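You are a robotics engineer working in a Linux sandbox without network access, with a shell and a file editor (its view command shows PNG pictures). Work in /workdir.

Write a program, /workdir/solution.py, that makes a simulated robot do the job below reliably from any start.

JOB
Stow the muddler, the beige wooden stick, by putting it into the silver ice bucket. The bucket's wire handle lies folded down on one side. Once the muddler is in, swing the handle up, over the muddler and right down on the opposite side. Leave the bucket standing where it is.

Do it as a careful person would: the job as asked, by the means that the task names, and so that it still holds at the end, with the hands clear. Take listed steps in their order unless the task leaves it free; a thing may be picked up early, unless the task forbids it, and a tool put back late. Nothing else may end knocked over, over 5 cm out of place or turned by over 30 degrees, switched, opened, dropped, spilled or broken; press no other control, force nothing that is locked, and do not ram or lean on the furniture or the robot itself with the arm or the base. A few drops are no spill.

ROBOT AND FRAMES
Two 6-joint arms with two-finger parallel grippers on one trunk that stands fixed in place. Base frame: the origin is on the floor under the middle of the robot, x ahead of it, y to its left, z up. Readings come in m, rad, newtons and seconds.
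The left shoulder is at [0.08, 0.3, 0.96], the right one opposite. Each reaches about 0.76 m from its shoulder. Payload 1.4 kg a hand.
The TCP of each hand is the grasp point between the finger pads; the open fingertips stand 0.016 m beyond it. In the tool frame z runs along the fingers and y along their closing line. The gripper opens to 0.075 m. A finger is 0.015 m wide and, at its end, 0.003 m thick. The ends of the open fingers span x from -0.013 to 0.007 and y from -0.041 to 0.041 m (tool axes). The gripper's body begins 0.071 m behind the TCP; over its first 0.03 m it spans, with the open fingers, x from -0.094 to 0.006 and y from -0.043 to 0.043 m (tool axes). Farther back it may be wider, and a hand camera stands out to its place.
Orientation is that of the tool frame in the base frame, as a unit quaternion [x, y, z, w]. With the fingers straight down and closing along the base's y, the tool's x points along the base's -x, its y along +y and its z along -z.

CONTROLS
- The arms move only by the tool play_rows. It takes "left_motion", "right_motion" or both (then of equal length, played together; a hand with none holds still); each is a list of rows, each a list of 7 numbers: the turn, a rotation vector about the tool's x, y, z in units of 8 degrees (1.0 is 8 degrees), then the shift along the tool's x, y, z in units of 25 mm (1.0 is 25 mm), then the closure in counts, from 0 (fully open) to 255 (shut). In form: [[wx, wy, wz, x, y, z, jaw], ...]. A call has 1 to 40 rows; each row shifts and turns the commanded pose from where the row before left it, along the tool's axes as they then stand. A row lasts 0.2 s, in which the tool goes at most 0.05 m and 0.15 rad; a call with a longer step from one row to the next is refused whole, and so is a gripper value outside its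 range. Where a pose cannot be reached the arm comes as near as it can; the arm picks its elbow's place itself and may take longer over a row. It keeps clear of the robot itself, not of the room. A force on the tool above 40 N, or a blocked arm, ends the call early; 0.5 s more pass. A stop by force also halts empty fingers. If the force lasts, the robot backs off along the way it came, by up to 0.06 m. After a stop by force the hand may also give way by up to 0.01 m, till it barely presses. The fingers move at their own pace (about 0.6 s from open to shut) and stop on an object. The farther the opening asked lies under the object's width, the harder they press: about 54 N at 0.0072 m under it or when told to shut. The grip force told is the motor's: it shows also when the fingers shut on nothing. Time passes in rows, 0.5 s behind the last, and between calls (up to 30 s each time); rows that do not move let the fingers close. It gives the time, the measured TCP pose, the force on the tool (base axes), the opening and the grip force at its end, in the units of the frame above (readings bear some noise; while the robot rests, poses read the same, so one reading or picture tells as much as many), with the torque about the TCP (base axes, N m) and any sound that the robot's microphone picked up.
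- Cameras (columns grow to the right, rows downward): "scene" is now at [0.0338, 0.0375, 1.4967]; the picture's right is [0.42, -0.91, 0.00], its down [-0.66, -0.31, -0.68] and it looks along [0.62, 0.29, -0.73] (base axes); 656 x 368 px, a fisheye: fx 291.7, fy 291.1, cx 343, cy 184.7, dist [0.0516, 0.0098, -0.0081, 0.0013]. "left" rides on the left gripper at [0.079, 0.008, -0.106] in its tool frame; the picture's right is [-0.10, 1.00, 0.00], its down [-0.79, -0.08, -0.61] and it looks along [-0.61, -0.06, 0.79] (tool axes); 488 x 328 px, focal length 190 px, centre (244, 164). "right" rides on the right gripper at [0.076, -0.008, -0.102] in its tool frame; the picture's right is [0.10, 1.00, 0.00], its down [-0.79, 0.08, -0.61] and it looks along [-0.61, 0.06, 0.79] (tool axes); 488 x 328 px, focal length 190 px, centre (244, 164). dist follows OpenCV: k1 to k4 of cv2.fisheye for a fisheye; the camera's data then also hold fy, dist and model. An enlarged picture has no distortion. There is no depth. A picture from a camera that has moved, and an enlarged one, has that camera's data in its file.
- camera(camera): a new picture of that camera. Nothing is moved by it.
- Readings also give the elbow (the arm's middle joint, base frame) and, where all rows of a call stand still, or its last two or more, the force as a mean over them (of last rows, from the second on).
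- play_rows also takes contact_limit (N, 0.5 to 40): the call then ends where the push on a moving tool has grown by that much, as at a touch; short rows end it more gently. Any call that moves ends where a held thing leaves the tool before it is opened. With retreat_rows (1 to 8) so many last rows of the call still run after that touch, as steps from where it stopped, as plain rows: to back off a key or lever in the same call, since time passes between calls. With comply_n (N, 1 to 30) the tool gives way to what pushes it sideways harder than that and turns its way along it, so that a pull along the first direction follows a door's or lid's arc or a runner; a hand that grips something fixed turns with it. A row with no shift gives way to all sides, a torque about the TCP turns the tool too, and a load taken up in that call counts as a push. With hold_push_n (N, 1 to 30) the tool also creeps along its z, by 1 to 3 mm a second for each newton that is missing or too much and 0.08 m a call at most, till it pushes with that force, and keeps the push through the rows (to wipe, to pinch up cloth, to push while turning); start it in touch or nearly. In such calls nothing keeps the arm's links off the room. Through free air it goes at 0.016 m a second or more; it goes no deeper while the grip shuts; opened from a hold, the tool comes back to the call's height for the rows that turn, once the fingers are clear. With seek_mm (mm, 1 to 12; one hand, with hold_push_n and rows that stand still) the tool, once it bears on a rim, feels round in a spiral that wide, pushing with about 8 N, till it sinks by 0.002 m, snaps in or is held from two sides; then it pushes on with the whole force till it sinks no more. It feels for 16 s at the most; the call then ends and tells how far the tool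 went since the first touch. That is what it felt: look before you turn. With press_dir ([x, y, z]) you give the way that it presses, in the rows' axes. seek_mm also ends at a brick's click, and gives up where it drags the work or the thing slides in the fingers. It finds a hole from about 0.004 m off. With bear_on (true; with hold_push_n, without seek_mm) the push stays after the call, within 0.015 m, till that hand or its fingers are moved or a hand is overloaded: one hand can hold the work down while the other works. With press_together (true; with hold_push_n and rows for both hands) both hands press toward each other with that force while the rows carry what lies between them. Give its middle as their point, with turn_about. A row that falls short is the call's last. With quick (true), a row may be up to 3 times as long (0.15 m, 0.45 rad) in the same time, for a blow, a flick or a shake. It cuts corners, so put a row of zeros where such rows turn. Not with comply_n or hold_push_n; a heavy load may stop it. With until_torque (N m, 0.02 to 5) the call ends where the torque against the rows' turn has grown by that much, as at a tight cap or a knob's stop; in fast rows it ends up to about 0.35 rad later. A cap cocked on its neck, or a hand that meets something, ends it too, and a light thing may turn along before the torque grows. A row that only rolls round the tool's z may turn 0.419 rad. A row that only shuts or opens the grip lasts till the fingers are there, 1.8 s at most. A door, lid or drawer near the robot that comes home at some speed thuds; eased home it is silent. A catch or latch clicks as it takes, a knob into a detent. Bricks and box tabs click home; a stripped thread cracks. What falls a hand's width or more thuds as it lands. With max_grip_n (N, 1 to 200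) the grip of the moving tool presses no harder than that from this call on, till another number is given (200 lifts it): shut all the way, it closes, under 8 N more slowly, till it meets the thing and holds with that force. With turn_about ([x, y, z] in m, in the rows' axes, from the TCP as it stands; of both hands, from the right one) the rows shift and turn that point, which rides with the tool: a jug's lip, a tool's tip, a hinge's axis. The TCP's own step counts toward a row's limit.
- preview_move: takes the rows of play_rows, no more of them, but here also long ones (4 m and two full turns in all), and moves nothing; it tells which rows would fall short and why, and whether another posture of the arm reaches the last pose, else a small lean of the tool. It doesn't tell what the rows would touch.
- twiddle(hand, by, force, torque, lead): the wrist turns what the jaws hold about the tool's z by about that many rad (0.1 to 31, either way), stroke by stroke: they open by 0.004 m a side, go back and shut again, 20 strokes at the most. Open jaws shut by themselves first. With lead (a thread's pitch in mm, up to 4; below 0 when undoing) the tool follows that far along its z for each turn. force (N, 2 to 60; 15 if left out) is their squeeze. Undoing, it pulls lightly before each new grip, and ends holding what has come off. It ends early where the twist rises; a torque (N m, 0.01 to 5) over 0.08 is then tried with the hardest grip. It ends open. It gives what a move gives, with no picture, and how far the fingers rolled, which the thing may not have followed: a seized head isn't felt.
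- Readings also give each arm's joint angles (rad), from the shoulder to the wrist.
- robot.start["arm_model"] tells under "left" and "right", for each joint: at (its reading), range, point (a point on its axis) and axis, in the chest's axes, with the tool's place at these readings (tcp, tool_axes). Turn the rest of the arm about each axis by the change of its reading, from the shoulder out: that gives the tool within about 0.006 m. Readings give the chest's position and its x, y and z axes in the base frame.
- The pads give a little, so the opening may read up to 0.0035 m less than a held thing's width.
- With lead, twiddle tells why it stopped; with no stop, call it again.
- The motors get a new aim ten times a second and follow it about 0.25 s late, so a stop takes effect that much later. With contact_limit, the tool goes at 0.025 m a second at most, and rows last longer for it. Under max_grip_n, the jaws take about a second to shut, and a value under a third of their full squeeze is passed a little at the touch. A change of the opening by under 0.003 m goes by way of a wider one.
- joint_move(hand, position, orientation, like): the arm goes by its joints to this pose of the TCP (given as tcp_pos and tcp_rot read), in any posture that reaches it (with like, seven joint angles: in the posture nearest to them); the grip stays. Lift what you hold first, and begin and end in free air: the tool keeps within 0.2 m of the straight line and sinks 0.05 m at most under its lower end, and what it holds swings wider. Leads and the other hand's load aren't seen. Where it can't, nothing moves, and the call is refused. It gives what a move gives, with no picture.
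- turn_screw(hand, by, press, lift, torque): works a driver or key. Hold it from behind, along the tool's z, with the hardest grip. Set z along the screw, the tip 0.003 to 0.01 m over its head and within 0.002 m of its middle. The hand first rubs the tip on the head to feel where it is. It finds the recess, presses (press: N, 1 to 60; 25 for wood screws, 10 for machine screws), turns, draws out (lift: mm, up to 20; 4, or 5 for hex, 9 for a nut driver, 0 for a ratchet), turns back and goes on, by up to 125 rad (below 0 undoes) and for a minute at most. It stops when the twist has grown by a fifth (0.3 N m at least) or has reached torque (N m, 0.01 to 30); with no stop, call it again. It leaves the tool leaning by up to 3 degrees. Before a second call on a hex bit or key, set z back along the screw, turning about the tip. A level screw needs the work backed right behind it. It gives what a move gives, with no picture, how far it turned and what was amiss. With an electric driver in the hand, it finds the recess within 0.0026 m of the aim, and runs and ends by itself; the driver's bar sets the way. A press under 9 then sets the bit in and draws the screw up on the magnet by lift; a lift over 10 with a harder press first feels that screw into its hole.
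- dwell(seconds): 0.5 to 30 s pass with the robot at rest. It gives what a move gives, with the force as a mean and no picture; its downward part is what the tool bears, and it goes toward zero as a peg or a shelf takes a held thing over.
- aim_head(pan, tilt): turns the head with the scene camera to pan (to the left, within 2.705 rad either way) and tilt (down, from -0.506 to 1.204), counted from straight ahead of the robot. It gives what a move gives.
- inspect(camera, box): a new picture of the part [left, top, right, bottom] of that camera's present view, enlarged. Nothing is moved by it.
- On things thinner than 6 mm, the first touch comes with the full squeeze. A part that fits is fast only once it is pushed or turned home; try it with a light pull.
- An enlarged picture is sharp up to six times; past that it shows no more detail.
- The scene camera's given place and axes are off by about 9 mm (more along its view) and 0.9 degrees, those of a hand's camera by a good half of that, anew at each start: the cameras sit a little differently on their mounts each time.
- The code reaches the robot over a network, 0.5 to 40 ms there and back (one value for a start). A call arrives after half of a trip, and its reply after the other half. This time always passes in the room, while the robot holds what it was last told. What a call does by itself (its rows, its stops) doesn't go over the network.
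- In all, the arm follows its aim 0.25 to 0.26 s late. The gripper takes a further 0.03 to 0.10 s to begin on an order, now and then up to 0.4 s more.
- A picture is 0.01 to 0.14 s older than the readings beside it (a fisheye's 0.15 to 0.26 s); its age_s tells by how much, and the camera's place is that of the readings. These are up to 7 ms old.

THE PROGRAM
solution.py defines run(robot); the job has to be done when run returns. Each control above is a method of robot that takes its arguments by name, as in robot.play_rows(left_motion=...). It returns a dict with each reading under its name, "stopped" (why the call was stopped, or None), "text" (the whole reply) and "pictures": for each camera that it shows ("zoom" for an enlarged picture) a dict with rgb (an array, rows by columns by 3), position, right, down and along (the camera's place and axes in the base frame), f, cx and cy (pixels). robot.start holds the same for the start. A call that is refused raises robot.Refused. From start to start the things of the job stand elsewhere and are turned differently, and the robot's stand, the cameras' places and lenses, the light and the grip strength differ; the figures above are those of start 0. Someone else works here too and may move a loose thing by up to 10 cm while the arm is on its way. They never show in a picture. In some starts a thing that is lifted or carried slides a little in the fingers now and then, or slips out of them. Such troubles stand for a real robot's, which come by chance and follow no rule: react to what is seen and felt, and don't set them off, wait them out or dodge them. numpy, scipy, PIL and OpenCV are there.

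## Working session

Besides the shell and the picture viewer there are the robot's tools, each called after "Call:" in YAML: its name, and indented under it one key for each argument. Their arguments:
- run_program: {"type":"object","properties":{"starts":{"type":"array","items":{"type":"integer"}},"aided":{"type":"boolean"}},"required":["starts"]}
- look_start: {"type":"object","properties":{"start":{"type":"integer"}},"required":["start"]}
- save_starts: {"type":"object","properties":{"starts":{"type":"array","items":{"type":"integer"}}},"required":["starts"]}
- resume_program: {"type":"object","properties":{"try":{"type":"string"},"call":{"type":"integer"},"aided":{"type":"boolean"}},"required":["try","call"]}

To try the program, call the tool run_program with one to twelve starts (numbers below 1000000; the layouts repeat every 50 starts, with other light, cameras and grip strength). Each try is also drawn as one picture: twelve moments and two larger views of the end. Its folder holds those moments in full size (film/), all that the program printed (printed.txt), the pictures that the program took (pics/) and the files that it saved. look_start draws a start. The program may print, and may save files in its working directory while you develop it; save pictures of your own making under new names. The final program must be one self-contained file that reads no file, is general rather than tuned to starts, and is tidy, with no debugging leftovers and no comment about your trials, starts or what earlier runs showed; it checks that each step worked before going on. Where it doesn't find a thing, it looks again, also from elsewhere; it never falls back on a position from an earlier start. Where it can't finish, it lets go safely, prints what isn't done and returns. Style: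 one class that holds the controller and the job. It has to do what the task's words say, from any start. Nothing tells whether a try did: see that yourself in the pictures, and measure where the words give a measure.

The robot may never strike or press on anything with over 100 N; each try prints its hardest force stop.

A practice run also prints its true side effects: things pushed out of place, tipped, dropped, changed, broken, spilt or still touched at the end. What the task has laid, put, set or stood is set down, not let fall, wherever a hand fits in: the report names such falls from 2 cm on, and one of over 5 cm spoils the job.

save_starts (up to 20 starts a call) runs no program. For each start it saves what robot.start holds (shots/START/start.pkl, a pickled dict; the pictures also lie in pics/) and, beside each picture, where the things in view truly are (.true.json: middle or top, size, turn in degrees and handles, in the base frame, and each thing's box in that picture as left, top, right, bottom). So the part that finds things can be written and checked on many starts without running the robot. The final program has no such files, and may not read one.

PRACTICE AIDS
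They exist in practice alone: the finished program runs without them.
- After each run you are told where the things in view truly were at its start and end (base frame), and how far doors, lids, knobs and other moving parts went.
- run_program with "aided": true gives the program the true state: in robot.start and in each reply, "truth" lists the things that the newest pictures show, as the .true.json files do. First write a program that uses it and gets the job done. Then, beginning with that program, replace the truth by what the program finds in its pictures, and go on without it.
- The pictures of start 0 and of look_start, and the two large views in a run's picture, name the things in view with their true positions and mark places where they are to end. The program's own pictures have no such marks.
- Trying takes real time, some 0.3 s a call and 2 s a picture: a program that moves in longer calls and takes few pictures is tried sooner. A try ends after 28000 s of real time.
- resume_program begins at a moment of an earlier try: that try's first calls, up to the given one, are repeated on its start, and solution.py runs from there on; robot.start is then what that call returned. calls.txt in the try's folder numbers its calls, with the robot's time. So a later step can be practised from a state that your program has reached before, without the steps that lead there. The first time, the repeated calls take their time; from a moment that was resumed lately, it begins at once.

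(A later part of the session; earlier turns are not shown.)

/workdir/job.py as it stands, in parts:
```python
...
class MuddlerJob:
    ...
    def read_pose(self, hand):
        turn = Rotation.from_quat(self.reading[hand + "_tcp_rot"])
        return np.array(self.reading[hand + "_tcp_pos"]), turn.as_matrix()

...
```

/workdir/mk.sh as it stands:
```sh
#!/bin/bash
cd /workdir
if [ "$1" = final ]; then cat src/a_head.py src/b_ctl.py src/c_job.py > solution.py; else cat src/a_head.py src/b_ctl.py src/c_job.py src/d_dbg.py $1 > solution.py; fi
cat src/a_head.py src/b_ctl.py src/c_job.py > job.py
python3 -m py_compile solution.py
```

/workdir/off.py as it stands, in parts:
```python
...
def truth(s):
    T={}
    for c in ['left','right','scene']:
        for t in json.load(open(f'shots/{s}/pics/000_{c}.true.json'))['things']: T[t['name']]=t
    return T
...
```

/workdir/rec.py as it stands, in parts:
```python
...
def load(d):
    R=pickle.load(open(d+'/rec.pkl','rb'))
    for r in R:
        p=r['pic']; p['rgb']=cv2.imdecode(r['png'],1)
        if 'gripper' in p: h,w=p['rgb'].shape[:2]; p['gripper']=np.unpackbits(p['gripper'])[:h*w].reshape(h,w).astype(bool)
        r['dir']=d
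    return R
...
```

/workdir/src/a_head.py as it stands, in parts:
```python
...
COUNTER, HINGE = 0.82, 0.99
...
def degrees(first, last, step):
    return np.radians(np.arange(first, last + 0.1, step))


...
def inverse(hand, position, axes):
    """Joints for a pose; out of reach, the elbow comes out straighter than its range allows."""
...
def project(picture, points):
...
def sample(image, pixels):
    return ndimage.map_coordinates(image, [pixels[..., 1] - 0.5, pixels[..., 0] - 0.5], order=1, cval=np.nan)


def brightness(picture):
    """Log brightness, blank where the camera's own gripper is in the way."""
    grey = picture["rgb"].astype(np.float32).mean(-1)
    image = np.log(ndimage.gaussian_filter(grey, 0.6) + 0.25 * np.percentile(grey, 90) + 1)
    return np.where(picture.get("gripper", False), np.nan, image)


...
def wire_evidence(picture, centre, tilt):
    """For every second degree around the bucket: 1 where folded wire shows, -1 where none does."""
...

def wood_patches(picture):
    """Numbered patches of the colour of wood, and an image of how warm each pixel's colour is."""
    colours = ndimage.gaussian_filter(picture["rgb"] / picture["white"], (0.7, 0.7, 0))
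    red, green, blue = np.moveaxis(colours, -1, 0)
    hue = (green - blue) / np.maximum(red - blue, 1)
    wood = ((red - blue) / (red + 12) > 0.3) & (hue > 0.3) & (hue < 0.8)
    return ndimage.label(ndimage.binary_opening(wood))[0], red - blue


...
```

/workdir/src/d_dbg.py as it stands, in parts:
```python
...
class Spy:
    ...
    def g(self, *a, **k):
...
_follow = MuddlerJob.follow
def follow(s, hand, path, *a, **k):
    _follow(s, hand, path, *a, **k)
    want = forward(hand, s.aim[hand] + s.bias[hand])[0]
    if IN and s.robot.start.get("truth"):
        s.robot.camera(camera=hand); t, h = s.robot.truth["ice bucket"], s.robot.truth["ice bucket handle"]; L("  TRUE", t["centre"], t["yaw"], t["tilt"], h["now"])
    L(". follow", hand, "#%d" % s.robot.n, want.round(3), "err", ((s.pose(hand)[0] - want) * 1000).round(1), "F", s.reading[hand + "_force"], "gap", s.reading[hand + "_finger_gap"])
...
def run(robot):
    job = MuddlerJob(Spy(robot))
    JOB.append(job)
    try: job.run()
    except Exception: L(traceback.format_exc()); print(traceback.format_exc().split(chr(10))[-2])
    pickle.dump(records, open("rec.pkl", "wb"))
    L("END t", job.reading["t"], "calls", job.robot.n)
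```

```bash
cd /workdir && cat > t.py <<'EOF'
from off import *
for s in range(40):
    T=truth(s); g=lambda n: T[n]['centre'][:2] if n in T else None
    d=[v for k,v in T.items() if 'drawer' in k]
    print(s,'jig',g('jigger'),'drawer',d and d[0]['handles'][0][:2],'M',g('muddler'),'B',g('ice bucket'),'sp',g('bar spoon') and g('bar spoon')[0], end=' |\n' if s%2 else ' | ')
EOF
python3 t.py; python3 - <<'EOF'
s=open('/workdir/src/d_dbg.py').read()
s=s.replace('''    _follow(s, hand, path, *a, **k)
''','''    before = inverse(hand, *s.read_pose(hand))
    _follow(s, hand, path, *a, **k)
    MOVES.append(dict(hand=hand, speed=a[0] if a else 1, before=before, aim=s.aim[hand].copy(), lead=s.lead[hand].copy(), read=inverse(hand, *s.read_pose(hand)), n=s.robot.n))
''')
s=s.replace("IN = []","IN, MOVES = [], []")
s=s.replace('''    pickle.dump(records''','''    pickle.dump(MOVES, open("moves.pkl", "wb"))
    pickle.dump(records''')
open('/workdir/src/d_dbg.py','w').write(s)
EOF
sed -n '/> put_in/,/< put_in/p' runs/019_start4/log.txt | grep -v sight_bucket | cut -c1-170
```

```text
0 jig [0.78, -0.285] drawer [0.484, -0.172] M [0.555, -0.191] B [0.579, 0.13] sp 0.755 | 1 jig [0.78, -0.285] drawer [0.484, -0.172] M [0.594, -0.121] B [0.605, 0.106] sp 0.755 |
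2 jig [0.68, -0.285] drawer [0.384, -0.172] M [0.56, -0.212] B [0.495, 0.022] sp 0.687 | 3 jig [0.78, -0.285] drawer [0.484, -0.172] M [0.612, -0.294] B [0.585, 0.082] sp 0.755 |
4 jig [0.78, -0.235] drawer [0.484, -0.122] M [0.553, -0.268] B [0.57, 0.088] sp 0.755 | 5 jig [0.78, -0.335] drawer [0.484, -0.222] M [0.569, -0.284] B [0.572, 0.001] sp 0.787 |
6 jig [0.78, -0.285] drawer [0.484, -0.172] M [0.561, -0.221] B [0.578, 0.186] sp None | 7 jig [0.78, -0.335] drawer [0.484, -0.222] M [0.634, -0.367] B [0.579, -0.057] sp 0.755 |
8 jig [0.83, -0.235] drawer [] M [0.581, -0.199] B [0.606, 0.161] sp None | 9 jig [0.78, -0.235] drawer [0.484, -0.122] M [0.559, -0.264] B [0.584, 0.076] sp 0.755 |
10 jig [0.78, -0.335] drawer [0.484, -0.222] M [0.589, -0.2] B [0.581, 0.099] sp 0.755 | 11 jig [0.78, -0.285] drawer [0.484, -0.172] M [0.689, -0.199] B [0.588, 0.141] sp None |
12 jig [0.78, -0.285] drawer [0.484, -0.172] M [0.602, -0.274] B [0.613, 0.081] sp 0.755 | 13 jig [0.83, -0.285] drawer [0.534, -0.172] M [0.693, -0.204] B [0.615, 0.057] sp None |
14 jig [0.83, -0.335] drawer [0.534, -0.222] M [0.676, -0.216] B [0.615, 0.03] sp 0.805 | 15 jig [0.83, -0.235] drawer [] M [0.668, -0.171] B [0.607, 0.146] sp None |
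16 jig [0.78, -0.235] drawer [0.484, -0.122] M [0.565, -0.074] B [0.591, 0.211] sp None | 17 jig [0.83, -0.335] drawer [0.534, -0.222] M [0.625, -0.199] B [0.617, 0.126] sp None |
18 jig [0.78, -0.285] drawer [0.484, -0.172] M [0.623, -0.181] B [0.606, 0.082] sp 0.755 | 19 jig [0.78, -0.235] drawer [0.484, -0.122] M [0.551, -0.026] B [0.579, 0.211] sp 0.755 |
20 jig [0.83, -0.235] drawer [] M [0.695, -0.165] B [0.602, 0.144] sp None | 21 jig [0.78, -0.185] drawer [0.484, -0.072] M [0.661, -0.119] B [0.563, 0.196] sp None |
22 jig [0.78, -0.285] drawer [0.484, -0.172] M [0.609, -0.303] B [0.606, -0.015] sp 0.755 | 23 jig [0.83, -0.235] drawer [] M [0.608, -0.225] B [0.616, 0.048] sp None |
24 jig [0.78, -0.285] drawer [0.484, -0.172] M [0.622, -0.088] B [0.568, 0.146] sp None | 25 jig [0.83, -0.285] drawer [0.534, -0.172] M [0.669, -0.195] B [0.639, 0.148] sp None |
26 jig [0.83, -0.335] drawer [0.534, -0.222] M [0.679, -0.241] B [0.635, 0.019] sp None | 27 jig [0.83, -0.285] drawer [0.534, -0.172] M [0.605, -0.303] B [0.622, 0.015] sp None |
28 jig [0.78, -0.285] drawer [0.484, -0.172] M [0.553, -0.093] B [0.607, 0.062] sp None | 29 jig [0.78, -0.285] drawer [0.484, -0.172] M [0.663, -0.137] B [0.593, 0.101] sp None |
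30 jig [0.83, -0.285] drawer [0.534, -0.172] M [0.632, -0.047] B [0.622, 0.208] sp None | 31 jig [0.83, -0.335] drawer [0.534, -0.222] M [0.732, -0.173] B [0.652, 0.087] sp None |
32 jig [0.78, -0.285] drawer [0.484, -0.172] M [0.648, -0.114] B [0.599, 0.17] sp 0.755 | 33 jig [0.78, -0.235] drawer [0.484, -0.122] M [0.548, -0.145] B [0.574, 0.167] sp None |
34 jig [0.83, -0.235] drawer [] M [0.674, -0.011] B [0.64, 0.205] sp None | 35 jig [0.83, -0.285] drawer [0.534, -0.172] M [0.688, -0.207] B [0.626, 0.175] sp None |
36 jig [0.78, -0.285] drawer [0.484, -0.172] M [0.582, -0.158] B [0.598, 0.142] sp None | 37 jig None drawer [] M [0.535, -0.288] B [0.574, 0.076] sp None |
38 jig [0.78, -0.285] drawer [0.484, -0.172] M [0.598, -0.166] B [0.596, 0.124] sp 0.755 | 39 jig [0.78, -0.285] drawer [0.484, -0.172] M [0.668, -0.23] B [0.555, 0.083] sp None |
   > put_in (left) call 57 t 146.9
     - plan_entry #57 (-0.5073, (0.0349, 0.0000, 0.6109, 0.3840))  0.2s
     . follow left #58 [0.446 0.085 1.196] err [-1.6 -0.6 -8. ] F [-0.7, 2.7, -4.6] gap 0.0245
     - sight_stick #59 ([0.4976 0.086  1.1176], [ 0.5324  0.0207 -0.8462]) ('true', ([0.474, 0.082, 1.123], -178.0, 120), [0.91]) 0.1s
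     - check_hold #59 None ([ 0.0319 -0.0011  0.0826], [ 0.4375 -0.0026  0.8992]) 0.1s
     . follow left #61 [0.482 0.088 1.135] err [-1.  -0.7 -6. ] F [-2.8, 0.6, -1.2] gap 0.0245
     - sight_stick #62 ([0.5312 0.0879 1.0557], [ 0.4842  0.0207 -0.8747]) ('true', ([0.507, 0.083, 1.06], -178.0, 118), [0.86]) 0.1s
     - check_hold #62 None ([ 0.0316 -0.0016  0.0826], [ 0.4445 -0.0042  0.8958]) 0.1s
     . follow left #64 [0.539 0.09  1.052] err [-1.1  0.  -2.4] F [-3.7, 1.9, -1.5] gap 0.0245
     . follow left #66 [0.562 0.091 1.015] err [-1.1 -0.5 -1.7] F [-4.3, 2.8, -2.2] gap 0.0245
     - grip #67 None ('left', (0.0305,), 0.0304, 0.1, 'F', [-0.6, 0.1, -0.2]) 0.0s
     - grip #68 None ('left', (0.048,), 0.0485, 0.0, 'F', [-1.7, 0.8, -1.2]) 0.0s
     . follow left #69 [0.53 0.09 1.04] err [ 0.2 -1.9 -4.1] F [6.0, -3.5, 2.1] gap 0.0485
   < put_in #69   1.8s
```

```bash
cd /workdir && cat > t.py <<'EOF'
from rec import *
import matplotlib; matplotlib.use('Agg')
EOF
python3 t.py 2>&1 | tail -1; cat > t.py <<'EOF'
from rec import *
az=degrees(0,358,2)
def side_of(ev):
    inside=np.clip(np.cos(az[:,None]-az)*15+0.5,-1,1); ag=inside@ev/np.abs(ev).sum(); b=ag>ag.max()-0.01
    return np.degrees(np.angle(np.exp(1j*az[b]).sum())),ag.max()
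rows=[]
for d in sorted(glob.glob('runs/018*')+glob.glob('runs/019*')):
    R=[r for r in load(d) if r['kind']=='bucket' and r['out'][2]>0.7]; true=R[0]['truth']['ice bucket']['yaw']-90
    E=[wire_evidence(r['pic'],r['args'][0]+r['out'][0][:3],Rotation.from_rotvec(r['out'][0][3:]).as_matrix()) for r in R[:7]]
    f=lambda ev:'%.0f(%.2f)'%((side_of(ev)[0]-true+180)%360-180,side_of(ev)[1])
    print(d[-10:],[f(e) for e in E],'sum',f(sum(E)))
    for e in E+[sum(E)/4,0*E[0]-1]: rows.append(np.roll(e,-int(round(true/2))+90))
im=(np.clip(np.array(rows),-1,1)*127+128).astype(np.uint8); im=cv2.cvtColor(cv2.resize(im,None,fx=5,fy=7,interpolation=cv2.INTER_NEAREST),cv2.COLOR_GRAY2RGB); im[:,45*5+2]=im[:,135*5+2]=(255,0,0)
Image.fromarray(im).save('o.png')
EOF
python3 t.py
```

```text
ModuleNotFoundError: No module named 'matplotlib'
018_start0 ['-2(0.98)', '-2(0.98)', '-0(0.86)', '3(1.00)', '22(0.98)', '-1(0.84)', '3(0.98)'] sum -0(0.97)
018_start1 ['1(0.88)', '8(0.85)', '-3(0.67)', '-11(0.97)', '1(0.98)', '3(0.92)', '-7(0.97)'] sum 1(0.99)
019_start2 ['-1(0.99)', '7(0.99)', '13(0.90)', '7(0.83)', '35(0.98)', '2(0.97)', '10(0.95)'] sum 3(1.00)
019_start3 ['-1(0.98)', '-0(0.94)', '1(0.94)', '-3(0.95)', '3(0.98)', '-15(0.86)', '1(0.79)'] sum -1(0.99)
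019_start4 ['2(0.89)', '-1(0.98)', '2(0.72)', '2(0.77)', '0(0.98)', '2(0.96)', '-17(0.97)'] sum 0(0.98)
019_start5 ['-4(0.88)', '-3(0.97)', '29(0.98)', '16(1.00)', '-1(0.91)', '-50(0.81)', '-20(0.70)'] sum -1(0.98)
019_start6 ['-1(0.98)', '4(0.92)', '9(0.99)', '0(0.99)', '-58(0.82)', '6(0.89)', '4(0.69)'] sum 3(0.97)
019_start7 ['2(0.97)', '19(0.97)', '-1(0.98)', '2(0.95)', '0(0.95)', '3(0.89)', '28(0.96)'] sum 2(0.99)
```

View /workdir/o.png

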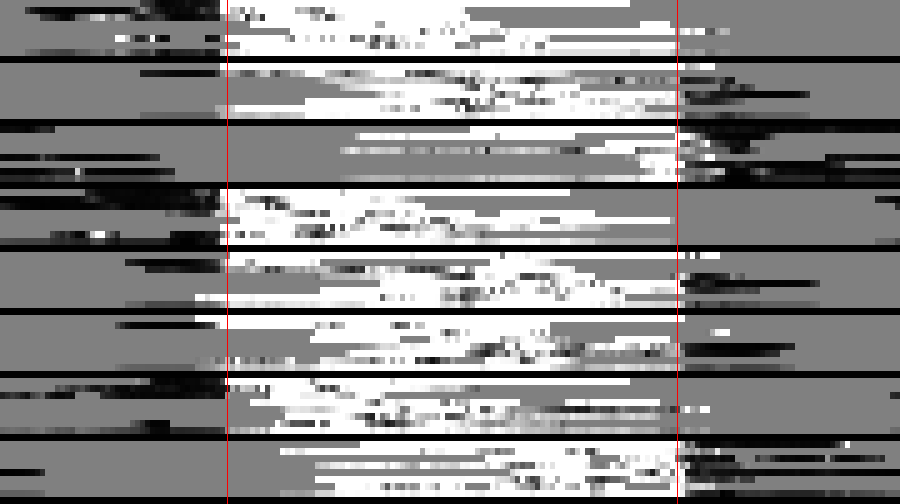

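```bash
cd /workdir && python3 - <<'EOF'
s=open('src/a_head.py').read()
s=s.replace('''def wood_patches(picture):''','''def handle_side(evidence):
    """The azimuth of the half circle that best matches the evidence of wire, and the agreement."""
    azimuths = degrees(0, 358, 2)
    inside = np.clip(np.cos(azimuths[:, None] - azimuths) * 15 + 0.5, -1, 1)
    agreement = inside @ evidence / (np.abs(evidence).sum() + 1e-9)
    best = agreement > agreement.max() - 0.01
    return np.angle(np.exp(1j * azimuths[best]).sum()), agreement.max()


def counter_edge(picture):
    """How far ahead the bright counter top begins."""
    x, y = np.meshgrid(np.arange(0.2, 0.8, 0.003), np.linspace(-0.4, 0.4, 60))
    pixels = project(picture, np.stack([x, y, np.full(x.shape, COUNTER)], -1))
    profile = np.median(np.nan_to_num(sample(brightness(picture), pixels)), 0)
    return x[0, 3 + np.argmax(profile[6:] - profile[:-6])] + 0.015


def wood_patches(picture):''')
open('src/a_head.py','w').write(s)
EOF
./mk.sh; cat > t.py <<'EOF'
from off import *
o=[]
for s in range(40):
    T=truth(s); p=pickle.load(open(f'shots/{s}/start.pkl','rb'))['pictures']['scene']
    if 'jigger' in T: o.append(round((counter_edge(p)-T['jigger']['centre'][0])*1000))
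print(o)
EOF
python3 t.py
```

```text
[-304, -301, -363, -322, -304, -301, -298, -535, -594, -313, -322, -304, -316, -309, -552, -321, -289, -306, -310, -301, -606, -307, -322, -381, -295, -309, -351, -306, -499, -313, -567, -408, -316, -523, -393, -534, -334, -316, -298]
```

```bash
cd /workdir && ls && wc -l src/*.py && cat mk.sh && cat src/a_head.py
```

```text
__pycache__
brief.py
cal.py
exp.py
fits.pkl
job.py
kin.py
look13.py
look13b.py
mk.sh
mont.py
mot.py
o.png
o.txt
off.py
pics
plan.py
plan2.py
plan3.py
rec.py
runs
shots
solution.py
src
start0
summ.py
t.py
vis.py
  494 src/a_head.py
  329 src/b_ctl.py
  328 src/c_job.py
  102 src/d_dbg.py
 1253 total
#!/bin/bash
cd /workdir
if [ "$1" = final ]; then cat src/a_head.py src/b_ctl.py src/c_job.py > solution.py; else cat src/a_head.py src/b_ctl.py src/c_job.py src/d_dbg.py $1 > solution.py; fi
cat src/a_head.py src/b_ctl.py src/c_job.py > job.py
python3 -m py_compile solution.py
"""Stows the muddler in the ice bucket, then swings the bucket's wire handle over to the other side.

The right hand lifts the muddler and passes it to the left, which holds it by one end and leans it
into the bucket. A fingertip then raises the handle, and a light pinch carries it over and down.
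"""
import cv2
import numpy as np
from scipy import ndimage
from scipy.spatial.transform import Rotation

UP = np.array([0.0, 0.0, 1.0])
SIDE = {"left": 1, "right": -1}
OTHER = {"left": "right", "right": "left"}

# The arm: link lengths, joint ranges, and how far friction makes each joint trail its command.
UPPER, FORE, WRIST, HAND, OFFSET, BEND = 0.264, 0.2523, 0.074, 0.1663, 0.044, np.radians(13.76)
LOW = np.array([-2.5, -1.536, BEND + 0.25, -1.536, -1.536, -2.059])
HIGH = np.array([2.5, 2.059, 3.054, 1.536, 1.536, 2.059])
LAG = np.array([0.004, 0.007, 0.007, 0.008, 0.006, 0.005])
BIAS_SPREAD = np.array([0.012, 0.012, 0.012, 0.035, 0.025, 0.05])

# The gripper, in tool axes. FINGER_END is the outline of a finger's end, y counted from its pad.
OPEN, TIP = 0.075, 0.016
LENS = np.array([0.079, 0.0, -0.106])
FINGER_END = np.array([[0.006, 0, TIP], [0.006, 0.0028, TIP], [-0.005, 0, TIP],
                       [-0.045, 0, -0.025], [0.007, 0, -0.025], [0.007, 0.0125, -0.025]])
FINGER_ROOT = np.array([[-0.045, 0, -0.025], [0.007, 0, -0.025], [0.007, 0.014, -0.025],
                        [0.007, 0.025, -0.045], [0.007, 0.025, -0.085], [0.007, 0, -0.085],
                        [-0.094, 0, -0.06]])

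# The things. Heights of the bucket's parts count from the handle's hinge.
COUNTER, HINGE = 0.82, 0.99
RIM_RADIUS, RIM_TOP, BASE_RADIUS, BASE, WALL_SLOPE = 0.092, 0.0195, 0.0797, -0.168, 0.05
WIRE_RADIUS, FOLDED, ICE_TOP = 0.101, np.radians(93), 0.848
LENGTH = 0.205
PROFILE = np.array([[0, 0.013], [0.002, 0.0141], [0.011, 0.014], [0.036, 0.0102],
                    [0.112, 0.0085], [0.195, 0.0113], [LENGTH, 0.007]])

# How the work is done. The muddler's foot goes near the far wall, so that its top stays under the handle.
PICK_GAP, END_HOLD = 0.048, 0.022
FOOT_OUT, FOOT_HEIGHT = 0.058, 0.842
SWING = np.radians([103, 93, 82, 73, 64, 55, 48, 32, 16, 0, -15, -30, -42, -52, -60, -68])
PINCH_AT = np.radians(49)


# ------------------------------------------------------------------------------------ geometry

def dot(a, b):
    return np.sum(a * b, axis=-1)


def norm(v):
    return np.linalg.norm(v, axis=-1)


def unit(v):
    return v / (norm(v)[..., None] + 1e-12)


def level(azimuth):
    """The level unit vector of an azimuth."""
    return np.stack([np.cos(azimuth), np.sin(azimuth), np.zeros(np.shape(azimuth))], -1)


def turned(a, b, angle):
    """Vector a turned by an angle toward b, which is square to it."""
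    return a * np.cos(angle)[..., None] + b * np.sin(angle)[..., None]


def axes_from(x, z):
    return np.stack([x, np.cross(z, x), z], -1)


def pointing(yaw, pitch, roll):
    """Tool axes by pitch below level; at roll 0 the hand camera is underneath."""
    z, x = turned(level(yaw), -UP, pitch), turned(-UP, -level(yaw), pitch)
    return axes_from(turned(x, np.cross(z, x), roll), z)


def around(axis, spin):
    """Axes whose z is the given one, spun about it from the lie in which x is nearest to down."""
    x = unit(axis * axis[..., 2:] - UP)
    return axes_from(turned(x, np.cross(axis, x), spin), axis)


def held_as(slant):
    """Tool axes, in the axes of a stick that points that far from the fingers toward the camera."""
    zero = np.zeros(np.shape(slant))
    return axes_from(np.stack([np.cos(slant), zero, np.sin(slant)], -1),
                     np.stack([-np.sin(slant), zero, np.cos(slant)], -1))


def combinations(*ranges):
    return [values.ravel() for values in np.meshgrid(*ranges, indexing="ij")]


def degrees(first, last, step):
    return np.radians(np.arange(first, last + 0.1, step))


def carried(position, axes, points):
    """Points given in tool axes, in the base frame, for one pose or many."""
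    return position[..., None, :] + points @ np.swapaxes(axes, -1, -2)


def forward(hand, joints):
    """TCP, tool axes and the places of elbow and wrist joints."""
    base, shoulder, elbow, pitch, yaw, roll = np.moveaxis(joints, -1, 0)
    ahead, total = level(base), shoulder + elbow + pitch
    at_elbow = [0.06, 0.3 * SIDE[hand], 0.96] + 0.02 * ahead + UPPER * turned(UP, ahead, shoulder)
    at_pitch = at_elbow + FORE * turned(UP, ahead, shoulder + elbow - BEND)
    at_yaw = at_pitch + WRIST * turned(UP, ahead, total)
    z, x = turned(turned(UP, ahead, total), np.cross(UP, ahead), yaw), turned(ahead, -UP, total)
    x = turned(x, np.cross(z, x), roll)
    return at_yaw + HAND * z + OFFSET * x, axes_from(x, z), (at_elbow, at_pitch, at_yaw)


def inverse(hand, position, axes):
    """Joints for a pose; out of reach, the elbow comes out straighter than its range allows."""
    x, z = axes[..., 0], axes[..., 2]
    wrist = position - HAND * z - OFFSET * x - [0.06, 0.3 * SIDE[hand], 0.96]
    base = np.arctan2(wrist[..., 1], wrist[..., 0])
    ahead = level(base)
    yaw = np.arcsin(np.clip(dot(z, np.cross(UP, ahead)), -1, 1))
    total = (np.arctan2(dot(z, ahead), z[..., 2]) + np.pi / 2) % (2 * np.pi) - np.pi / 2
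    out, up = dot(wrist, ahead) - 0.02 - WRIST * np.sin(total), wrist[..., 2] - WRIST * np.cos(total)
    bend = np.arccos(np.clip((out**2 + up**2 - UPPER**2 - FORE**2) / (2 * UPPER * FORE), -1, 1))
    shoulder = np.arctan2(out, up) - np.arctan2(FORE * np.sin(bend), UPPER + FORE * np.cos(bend))
    unrolled = turned(ahead, -UP, total)
    roll = np.arctan2(dot(np.cross(unrolled, x), z), dot(unrolled, x))
    return np.stack(np.broadcast_arrays(base, shoulder, bend + BEND, total - shoulder - bend - BEND,
                                        yaw, roll), -1)


def hand_points(gap):
    """Points that outline a hand with its camera, in tool axes; the first four are the fingertips."""
    points = [(x, side * (gap / 2 + 0.002), TIP) for x in (-0.005, 0.006) for side in (-1, 1)]
    for z, flank, thickness in ((0.004, -0.016, 0.006), (-0.012, -0.032, 0.009), (-0.033, -0.055, 0.018),
                                (-0.05, -0.08, 0.024), (-0.07, -0.094, 0.024)):
        points += [(x, side * (gap / 2 + thickness), z) for side in (-1, 1)
                   for x in np.linspace(flank, 0.007, int(-flank / 0.025) + 2)]
    points += [(x, y, z) for x in (-0.094, -0.06, -0.027, 0.007) for y in (-0.044, 0, 0.044)
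               for z in (-0.072, -0.1)]
    points += [(x - OFFSET, y, z) for x, y, _ in 0.03 * level(degrees(0, 300, 60)) for z in (-0.13, -0.17)]
    points += [(x, 0, -0.113) for x in (0.02, 0.04, 0.06)]
    points += [(0.086 + x, y, z - 0.115) for x, z, _ in 0.016 * level(degrees(0, 270, 90))
               for y in (-0.018, 0.018)]
    return np.array(points)


def stick_points(stick):
    middle, axis = stick
    return middle + np.linspace(-0.095, 0.095, 11)[:, None] * axis


def nearest(points, others):
    """The distance from each point to the nearest of the others."""
    squares = dot(points, points)[..., None] - 2 * points @ np.swapaxes(others, -1, -2)
    return np.sqrt(np.maximum((squares + dot(others, others)[..., None, :]).min(-1), 0))


def wire_points(side, tilt, along):
    """Points of the handle from the hinge's middle, and its direction there; tilt 0 is upright."""
    hinge, apex = np.cross(UP, level(side)), turned(UP, level(side), tilt)
    return WIRE_RADIUS * turned(apex, hinge, along), turned(hinge, -apex, along)


def pick_pose(stick, end, station, slant, tilt):
    """The hand astride the lying muddler, its lower finger close by and down at the counter."""
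    free = np.multiply.outer(end, stick[1])
    frame = around(free, tilt + np.pi * (slant > 0))
    axes, closing, rising = frame @ held_as(slant), frame[..., 1], frame[..., 0] * np.sign(frame[..., 2:, 0])
    position = stick[0] + free * station[..., None] + closing * np.clip(3 * closing[..., 2:], -1, 1) * 0.009
    lowest = carried(position, axes, hand_points(PICK_GAP)[:12])[..., 2].min(-1) - (stick[0][2] - 0.013)
    lift = (-0.003 - 0.004 * np.abs(np.sin(tilt)) - lowest) / rising[..., 2]
    return position + rising * lift[..., None], axes, rising


def end_pose(stick, end, slant, spin):
    """The hand that pinches one end of the muddler."""
    free = stick[1] * end[..., None]
    return stick[0] + free * (LENGTH / 2 - END_HOLD), around(-free, spin) @ held_as(slant)


def entry_pose(hold, share, azimuth, spin, first_lean, last_lean):
    """The hand, from the hinge's middle, a share of the way on which it leans the muddler into the bucket."""
    middle, axis = hold
    axis = axis * np.sign(middle @ axis)
    down = turned(-UP, level(azimuth), first_lean + (last_lean - first_lean) * share)
    axes = around(down, spin) @ around(axis, np.array(0.0)).T
    foot = level(azimuth) * np.interp(share, [0, 0.8, 1], [-0.03, 0.043, FOOT_OUT])[..., None]
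    foot = foot + UP * (0.055 + (FOOT_HEIGHT - HINGE - 0.055) * share)[..., None]
    return foot - axes @ (middle + axis * LENGTH / 2), axes


def handle_gap(tilt):
    return np.interp(tilt, np.radians([50, 80]), [0.012, 0.06]) * (tilt > PINCH_AT)


def handle_pose(side, along, flip, tilt, roll, skew):
    """The hand, from the hinge's middle, with the wire on its lower fingertip or, later, in its pinch.

    roll turns it about the wire from pointing at the hinge's middle, skew about its closing line.
    """
    below = np.maximum(tilt - FOLDED, 0)
    point, tangent = wire_points(side, tilt - below, along)
    inward, onward = -unit(point), turned(-level(side), UP, tilt - below)
    fingers, closing = turned(inward, -onward, roll), turned(onward, inward, roll)
    z = turned(fingers, tangent, skew)
    x = flip * np.cross(closing, z)
    corner = TIP * z + x * (0.0005 + 0.0055 * np.clip(3 * dot(x, fingers), -1, 1))[..., None] - 0.0055 * fingers
    deeper = np.interp(tilt, np.radians([55, 73]), [1, 0])[..., None]
    wire = corner + deeper * (0.002 * z - 0.004 * x - corner)
    wire = wire - closing * np.maximum(handle_gap(tilt) / 2 - 0.002, 0)[..., None]
    return point - wire - UP * (WIRE_RADIUS * below)[..., None], axes_from(x, z)


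# -------------------------------------------------------------------------------------- vision

def project(picture, points):
    x, y, z = (dot(points - picture["position"], picture[name]) for name in ("right", "down", "along"))
    scale = 1 / np.maximum(z, 1e-3)
    if "dist" in picture:
        off_axis = np.hypot(x, y) + 1e-9
        angle = np.arctan2(off_axis, z)
        scale = angle * np.polyval([*picture["dist"][::-1], 1], angle**2) / off_axis
    return np.stack([picture["cx"] + picture["f"] * x * scale,
                     picture["cy"] + picture.get("fy", picture["f"]) * y * scale], -1)


def rays(picture, pixels):
    x = (pixels[:, :1] - picture["cx"]) / picture["f"]
    y = (pixels[:, 1:] - picture["cy"]) / picture.get("fy", picture["f"])
    z = 1.0
    if "dist" in picture:
        angle = bent = np.hypot(x, y) + 1e-9
        for _ in range(8):
            angle = bent / np.polyval([*picture["dist"][::-1], 1], angle**2)
        z = bent / np.tan(angle)
    return unit(x * picture["right"] + y * picture["down"] + z * picture["along"])


def sample(image, pixels):
    return ndimage.map_coordinates(image, [pixels[..., 1] - 0.5, pixels[..., 0] - 0.5], order=1, cval=np.nan)


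def brightness(picture):
    """Log brightness, blank where the camera's own gripper is in the way."""
    grey = picture["rgb"].astype(np.float32).mean(-1)
    image = np.log(ndimage.gaussian_filter(grey, 0.6) + 0.25 * np.percentile(grey, 90) + 1)
    return np.where(picture.get("gripper", False), np.nan, image)


def white_point(picture):
    """The camera's colour cast, from a picture that is mostly counter."""
    colours = ndimage.uniform_filter(picture["rgb"].astype(np.float32), (5, 5, 1)).reshape(-1, 3)
    colours = colours[colours.max(1) < 245]
    colours = colours[colours.mean(1) >= np.percentile(colours.mean(1), 65)]
    return np.median(colours / colours.mean(1, keepdims=True), 0)


def best_offsets(response, steps, width):
    """For each row the place and height of its highest peak, nearer ones preferred."""
    response = np.nan_to_num(response)
    at = np.clip((response * np.exp(-0.5 * (steps / width)**2)).argmax(1), 1, len(steps) - 2)
    before, peak, after = (response[np.arange(len(at)), at + k] for k in (-1, 0, 1))
    fine = np.clip(0.5 * (after - before) / np.maximum(2 * peak - before - after, 1e-6), -1, 1)
    return steps[at] + fine * (steps[1] - steps[0]), np.where((before > 0) & (after > 0), peak, 0)


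def fingertip_shift(picture, position, axes, gap):
    """How far the hand camera is from its given place, judged by the fingertips; None if unclear."""
    image, corner = brightness(picture), np.array([30, 16])
    tips, pixels = [], []
    for side in (-1, 1):
        finger = carried(position, axes, (FINGER_END + [0, gap / 2, 0]) * [1, side, 1])
        outline = project(picture, finger)
        outline = np.round((outline - outline[0] + corner - 0.5) * 16).astype(np.int32)
        pattern = cv2.fillConvexPoly(np.full((64, 60), 255, np.uint8), cv2.convexHull(outline), 0, cv2.LINE_AA, 4)
        match = cv2.matchTemplate(image.astype(np.float32), pattern.astype(np.float32), cv2.TM_CCOEFF_NORMED)
        _, likeness, _, at = cv2.minMaxLoc(match)
        if likeness < 0.8:
            return None
        tips.append(finger[0])
        pixels.append(at + corner)
    sight = rays(picture, np.array(pixels, float))
    across = np.eye(3) - sight[:, :, None] * sight[:, None]
    lens = np.linalg.solve(across.sum(0), np.einsum("nij,nj->i", across, tips))
    miss = norm(np.einsum("nij,nj->ni", across, tips - lens)).max()
    shift = (lens - picture["position"]) @ axes
    return shift if miss < 0.002 and norm(shift) < 0.025 else None


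def rim_outline(eye, count):
    """The rim's points and their normals, which lead from the dark inside to the bright outside."""
    out = level(np.arange(count) * 2 * np.pi / count)
    points = RIM_RADIUS * out + RIM_TOP * UP
    return points, unit(np.cross(points - eye, np.cross(UP, out)))


def wall_outline(eye):
    """Points and normals of the wall's two sides and of the base's near edge."""
    cone = BASE_RADIUS + WALL_SLOPE * (eye[2] - BASE)
    if norm(eye[:2]) < cone + 0.03:
        return np.zeros((0, 3)), np.zeros((0, 3))
    facing, half = np.arctan2(eye[1], eye[0]), np.arccos(cone / norm(eye[:2]))
    side, rise = combinations([-1, 1], np.linspace(0.01, 0.13, 14))
    out, near = level(facing + side * half), level(facing + np.linspace(-0.85, 0.85, 20) * half)
    wall = out * (BASE_RADIUS + WALL_SLOPE * rise)[:, None] + UP * (BASE + rise)[:, None]
    base = near * BASE_RADIUS + UP * BASE
    return np.vstack([wall, base]), np.vstack([out, unit(np.cross(base - eye, np.cross(UP, near)))])


def behind_bucket(eye, points):
    way = points + np.linspace(0.003, 0.2, 50)[:, None, None] * unit(eye - points)
    height = way[..., 2]
    return ((height < RIM_TOP + 0.002) & (norm(way[..., :2]) < np.where(height > 0.006, 0.096, 0.089))).any(0)


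def likeliest_bucket(picture, centres):
    """Of many places for the hinge's middle, the one whose rim shows the most contrast."""
    image = brightness(picture)
    points, normals = rim_outline(picture["position"] - centres.mean(0), 48)
    inside, outside = (sample(image, project(picture, centres[:, None] + points + way * normals))
                       for way in (-0.004, 0.004))
    return centres[np.clip(np.nan_to_num(outside - inside), -0.3, 0.45).mean(1).argmax()]


def fit_bucket(picture, expected, spread, start, side=None):
    """Fits rim, wall and folded handle to the picture's edges.

    Gives the shift and turn from the expected place, their covariance and the rim's share that fits.
    """
    image, change, prior = brightness(picture), np.r_[start - expected, 0, 0, 0], np.linalg.inv(spread)
    coarse = 6 if picture["f"] < 400 else 12
    for width in np.r_[np.geomspace(coarse, 1.5, 6), 1.5, 1.5]:
        centre, tilt = expected + change[:3], Rotation.from_rotvec(change[3:]).as_matrix()
        eye = (picture["position"] - centre) @ tilt
        parts = [rim_outline(eye, 120), wall_outline(eye)]
        if side is not None:
            wire, direction = wire_points(side, FOLDED, degrees(-78, 78, 3))
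            shown = ~behind_bucket(eye, wire)
            parts.append((wire[shown], unit(np.cross(wire - eye, direction))[shown]))
        kind = np.concatenate([np.full(len(part[0]), k) for k, part in enumerate(parts)])
        points, normals = (np.vstack(column) @ tilt.T for column in zip(*parts))
        pixel = norm(centre + points - picture["position"]) / picture["f"]
        steps = np.arange(-round(2 * width + 7), round(2 * width + 7) + 0.1, 0.5)
        across = (centre + points)[:, None] + normals[:, None] * (pixel[:, None] * steps)[..., None]
        cuts = sample(image, project(picture, across))
        response = np.roll(cuts, -2, 1) - np.roll(cuts, 2, 1)
        response[kind == 1] = 3 * np.abs(response[kind == 1])
        for i in np.flatnonzero(kind == 2):
            half = round(0.004 / pixel[i] + 2)
            core = ndimage.uniform_filter1d(np.nan_to_num(cuts[i], nan=9), half | 1)
            response[i] = np.minimum(np.roll(cuts[i], half), np.roll(cuts[i], -half)) - core
        response[:, np.abs(steps) > 2 * width] = 0
        offsets, strength = best_offsets(response, steps, width)
        trust = np.clip(strength / 0.25, 0, 1) * np.where(kind == 0, 1, 0.6)
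        slopes, step = np.hstack([normals, np.cross(points, normals)]) / pixel[:, None], np.zeros(6)
        for _ in range(4):
            weights = trust / (1 + ((offsets - slopes @ step) / (0.45 * width))**2) / 3
            information = slopes.T @ (slopes * weights[:, None]) + prior
            step = np.linalg.solve(information, slopes.T @ (weights * offsets) - prior @ change)
        change += step
    shown = (kind == 0) & np.isfinite(cuts[:, len(steps) // 2])
    fitting = shown & (trust > 0.15) & (np.abs(offsets - slopes @ step) < 1.2)
    return change, np.linalg.inv(information), fitting.sum() / max(shown.sum(), 50)


def wire_evidence(picture, centre, tilt):
    """For every second degree around the bucket: 1 where folded wire shows, -1 where none does."""
    out = level(degrees(0, 358, 2))
    eye, points = (picture["position"] - centre) @ tilt, WIRE_RADIUS * out - 0.003 * UP
    normals = unit(np.cross(points - eye, np.cross(UP, out)))
    across = points[:, None] + normals[:, None] * np.linspace(-0.004, 0.004, 17)[:, None]
    cuts = sample(brightness(picture), project(picture, centre + across @ tilt.T))
    roughness = np.abs(cuts[:, :-4] + cuts[:, 4:] - 2 * cuts[:, 2:-2]).mean(1)
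    return np.where(behind_bucket(eye, points), 0, np.nan_to_num(np.clip(roughness / 0.06 - 1, -1, 1)))


def handle_side(evidence):
    """The azimuth of the half circle that best matches the evidence of wire, and the agreement."""
    azimuths = degrees(0, 358, 2)
    inside = np.clip(np.cos(azimuths[:, None] - azimuths) * 15 + 0.5, -1, 1)
    agreement = inside @ evidence / (np.abs(evidence).sum() + 1e-9)
    best = agreement > agreement.max() - 0.01
    return np.angle(np.exp(1j * azimuths[best]).sum()), agreement.max()


def counter_edge(picture):
    """How far ahead the bright counter top begins."""
    x, y = np.meshgrid(np.arange(0.2, 0.8, 0.003), np.linspace(-0.4, 0.4, 60))
    pixels = project(picture, np.stack([x, y, np.full(x.shape, COUNTER)], -1))
    profile = np.median(np.nan_to_num(sample(brightness(picture), pixels)), 0)
    return x[0, 3 + np.argmax(profile[6:] - profile[:-6])] + 0.015


def wood_patches(picture):
    """Numbered patches of the colour of wood, and an image of how warm each pixel's colour is."""
    colours = ndimage.gaussian_filter(picture["rgb"] / picture["white"], (0.7, 0.7, 0))
    red, green, blue = np.moveaxis(colours, -1, 0)
    hue = (green - blue) / np.maximum(red - blue, 1)
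    wood = ((red - blue) / (red + 12) > 0.3) & (hue > 0.3) & (hue < 0.8)
    return ndimage.label(ndimage.binary_opening(wood))[0], red - blue


def patch_outline(patch, warmth):
    """The edge of the patches to a fraction of a pixel."""
    found = [np.zeros((0, 2))]
    for contour in cv2.findContours(patch.astype(np.uint8), cv2.RETR_EXTERNAL, cv2.CHAIN_APPROX_NONE)[0]:
        edge = ndimage.gaussian_filter1d(contour[:, 0] + 0.5, 1.5, axis=0, mode="wrap")
        normals = unit(np.roll(edge, -1, 0) - np.roll(edge, 1, 0))[:, ::-1] * [-1, 1]
        steps = np.arange(-4, 4.1, 0.5)
        cuts = sample(warmth, edge[:, None] + normals[:, None] * steps[:, None])
        offsets, strength = best_offsets(cuts[:, :-2] - cuts[:, 2:], steps[1:-1], 3)
        found.append((edge + normals * offsets[:, None])[strength > 0])
    return np.vstack(found)


def misses(eye, sight, middle, axis):
    """The angle by which each ray passes the muddler's surface; below 0 where it goes through."""
    offset = eye - middle + axis * LENGTH / 2
    along, toward = (sight @ axis)[:, None], (sight @ offset)[:, None]

    def distance(depth):
        station = offset @ axis + depth * along
        radius = np.sqrt(np.maximum(offset @ offset + 2 * depth * toward + depth**2 - station**2, 0))
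        return np.maximum(radius - np.interp(station, *PROFILE.T), np.maximum(-station, station - LENGTH))

    span = norm(stick_points((middle, axis)) - eye)
    depths, step = np.linspace(span.min() - 0.03, span.max() + 0.03, 60, retstep=True)
    depth = depths[distance(depths).argmin(1)]
    return distance(depth[:, None] + np.linspace(-step, step, 15)).min(1) / depth


def fit_stick(picture, stick, spread, reach):
    """Fits the muddler (middle, axis from head to tail) to the wood within reach of that guess.

    spread is the guess's uncertainty in place, heading and slope. Gives it with the share that fits.
    """
    labels, warmth = wood_patches(picture)
    near, guess = np.zeros(labels.shape, np.uint8), stick_points(stick)
    for pixel, depth in zip(project(picture, guess), norm(guess - picture["position"])):
        cv2.circle(near, tuple(np.clip(pixel, -9999, 9999).astype(int)), int(picture["f"] * reach / depth), 1, -1)
    sizes, overlaps = np.bincount(labels.ravel()), np.bincount(labels.ravel(), near.ravel())
    overlaps[0] = 0
    wanted = (overlaps > max(30, 0.04 * overlaps.max())) & (overlaps > 0.3 * sizes)
    edge = patch_outline(wanted[labels], warmth)
    blocked = np.zeros(labels.shape) + picture.get("gripper", 0)
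    blocked[:3] = blocked[-3:] = blocked[:, :3] = blocked[:, -3:] = 1
    edge = edge[sample(blocked, edge) == 0]
    if len(edge) < 40:
        return stick, 0.0
    sight = rays(picture, edge[::max(1, len(edge) // 150)])
    sideways = unit(np.cross(stick[1], UP + [0.01, 0.02, 0]))
    upward = np.cross(sideways, stick[1])

    def placed(change):
        return stick[0] + change[:3], unit(stick[1] + change[3] * sideways + change[4] * upward)

    def off_axis(change):
        middle, axis = placed(change)
        return sight @ unit(np.cross(middle - picture["position"], axis)) * picture["f"]

    def off_surface(change):
        return misses(picture["position"], sight, *placed(change)) * picture["f"]

    prior, fits = 1 / np.array([spread[0]] * 3 + list(spread[1:]))**2, []
    for centring_steps in (0, 3):
        change = np.zeros(5)
        for number, width in enumerate(np.geomspace(0.2 * picture["f"], 1, 18)):
            errors = off_axis if number < centring_steps else off_surface
            error = errors(change)
            slopes = np.stack([(errors(change + h) - error) / h.sum() for h in np.diag([3e-4] * 3 + [3e-3] * 2)], 1)
            weights = 1 / ((1 + (error / width)**2) * max(0.3 * width, 2))**2
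            change -= np.linalg.solve(slopes.T @ (slopes * weights[:, None]) + np.diag(prior),
                                      slopes.T @ (weights * error) + prior * change)
        fits.append((placed(change), float(np.mean(np.abs(off_surface(change)) < 1))))
    return max(fits, key=lambda fit: fit[1])


def lying_sticks(picture):
    """Long narrow patches of wood, taken to lie on the counter, the likeliest first."""
    labels, found = wood_patches(picture)[0], []
    for number in np.flatnonzero(np.bincount(labels.ravel()) > 40)[1:]:
        sight = rays(picture, np.argwhere(labels == number)[:, ::-1] + 0.5)
        if sight[:, 2].max() > -0.2:
            continue
        points = picture["position"] + sight * (COUNTER + 0.013 - picture["position"][2]) / sight[:, 2:]
        axes = np.linalg.svd(points - points.mean(0), full_matrices=False)[2]
        length, width, _ = np.ptp(points @ axes.T, axis=0)
        if 0.09 < length < 0.28 and width < 0.05 and norm(points.mean(0)[:2]) < 1.1:
            found.append((abs(length - LENGTH), (points.mean(0), axes[0])))
    return [stick for _, stick in sorted(found, key=lambda entry: entry[0])]
```

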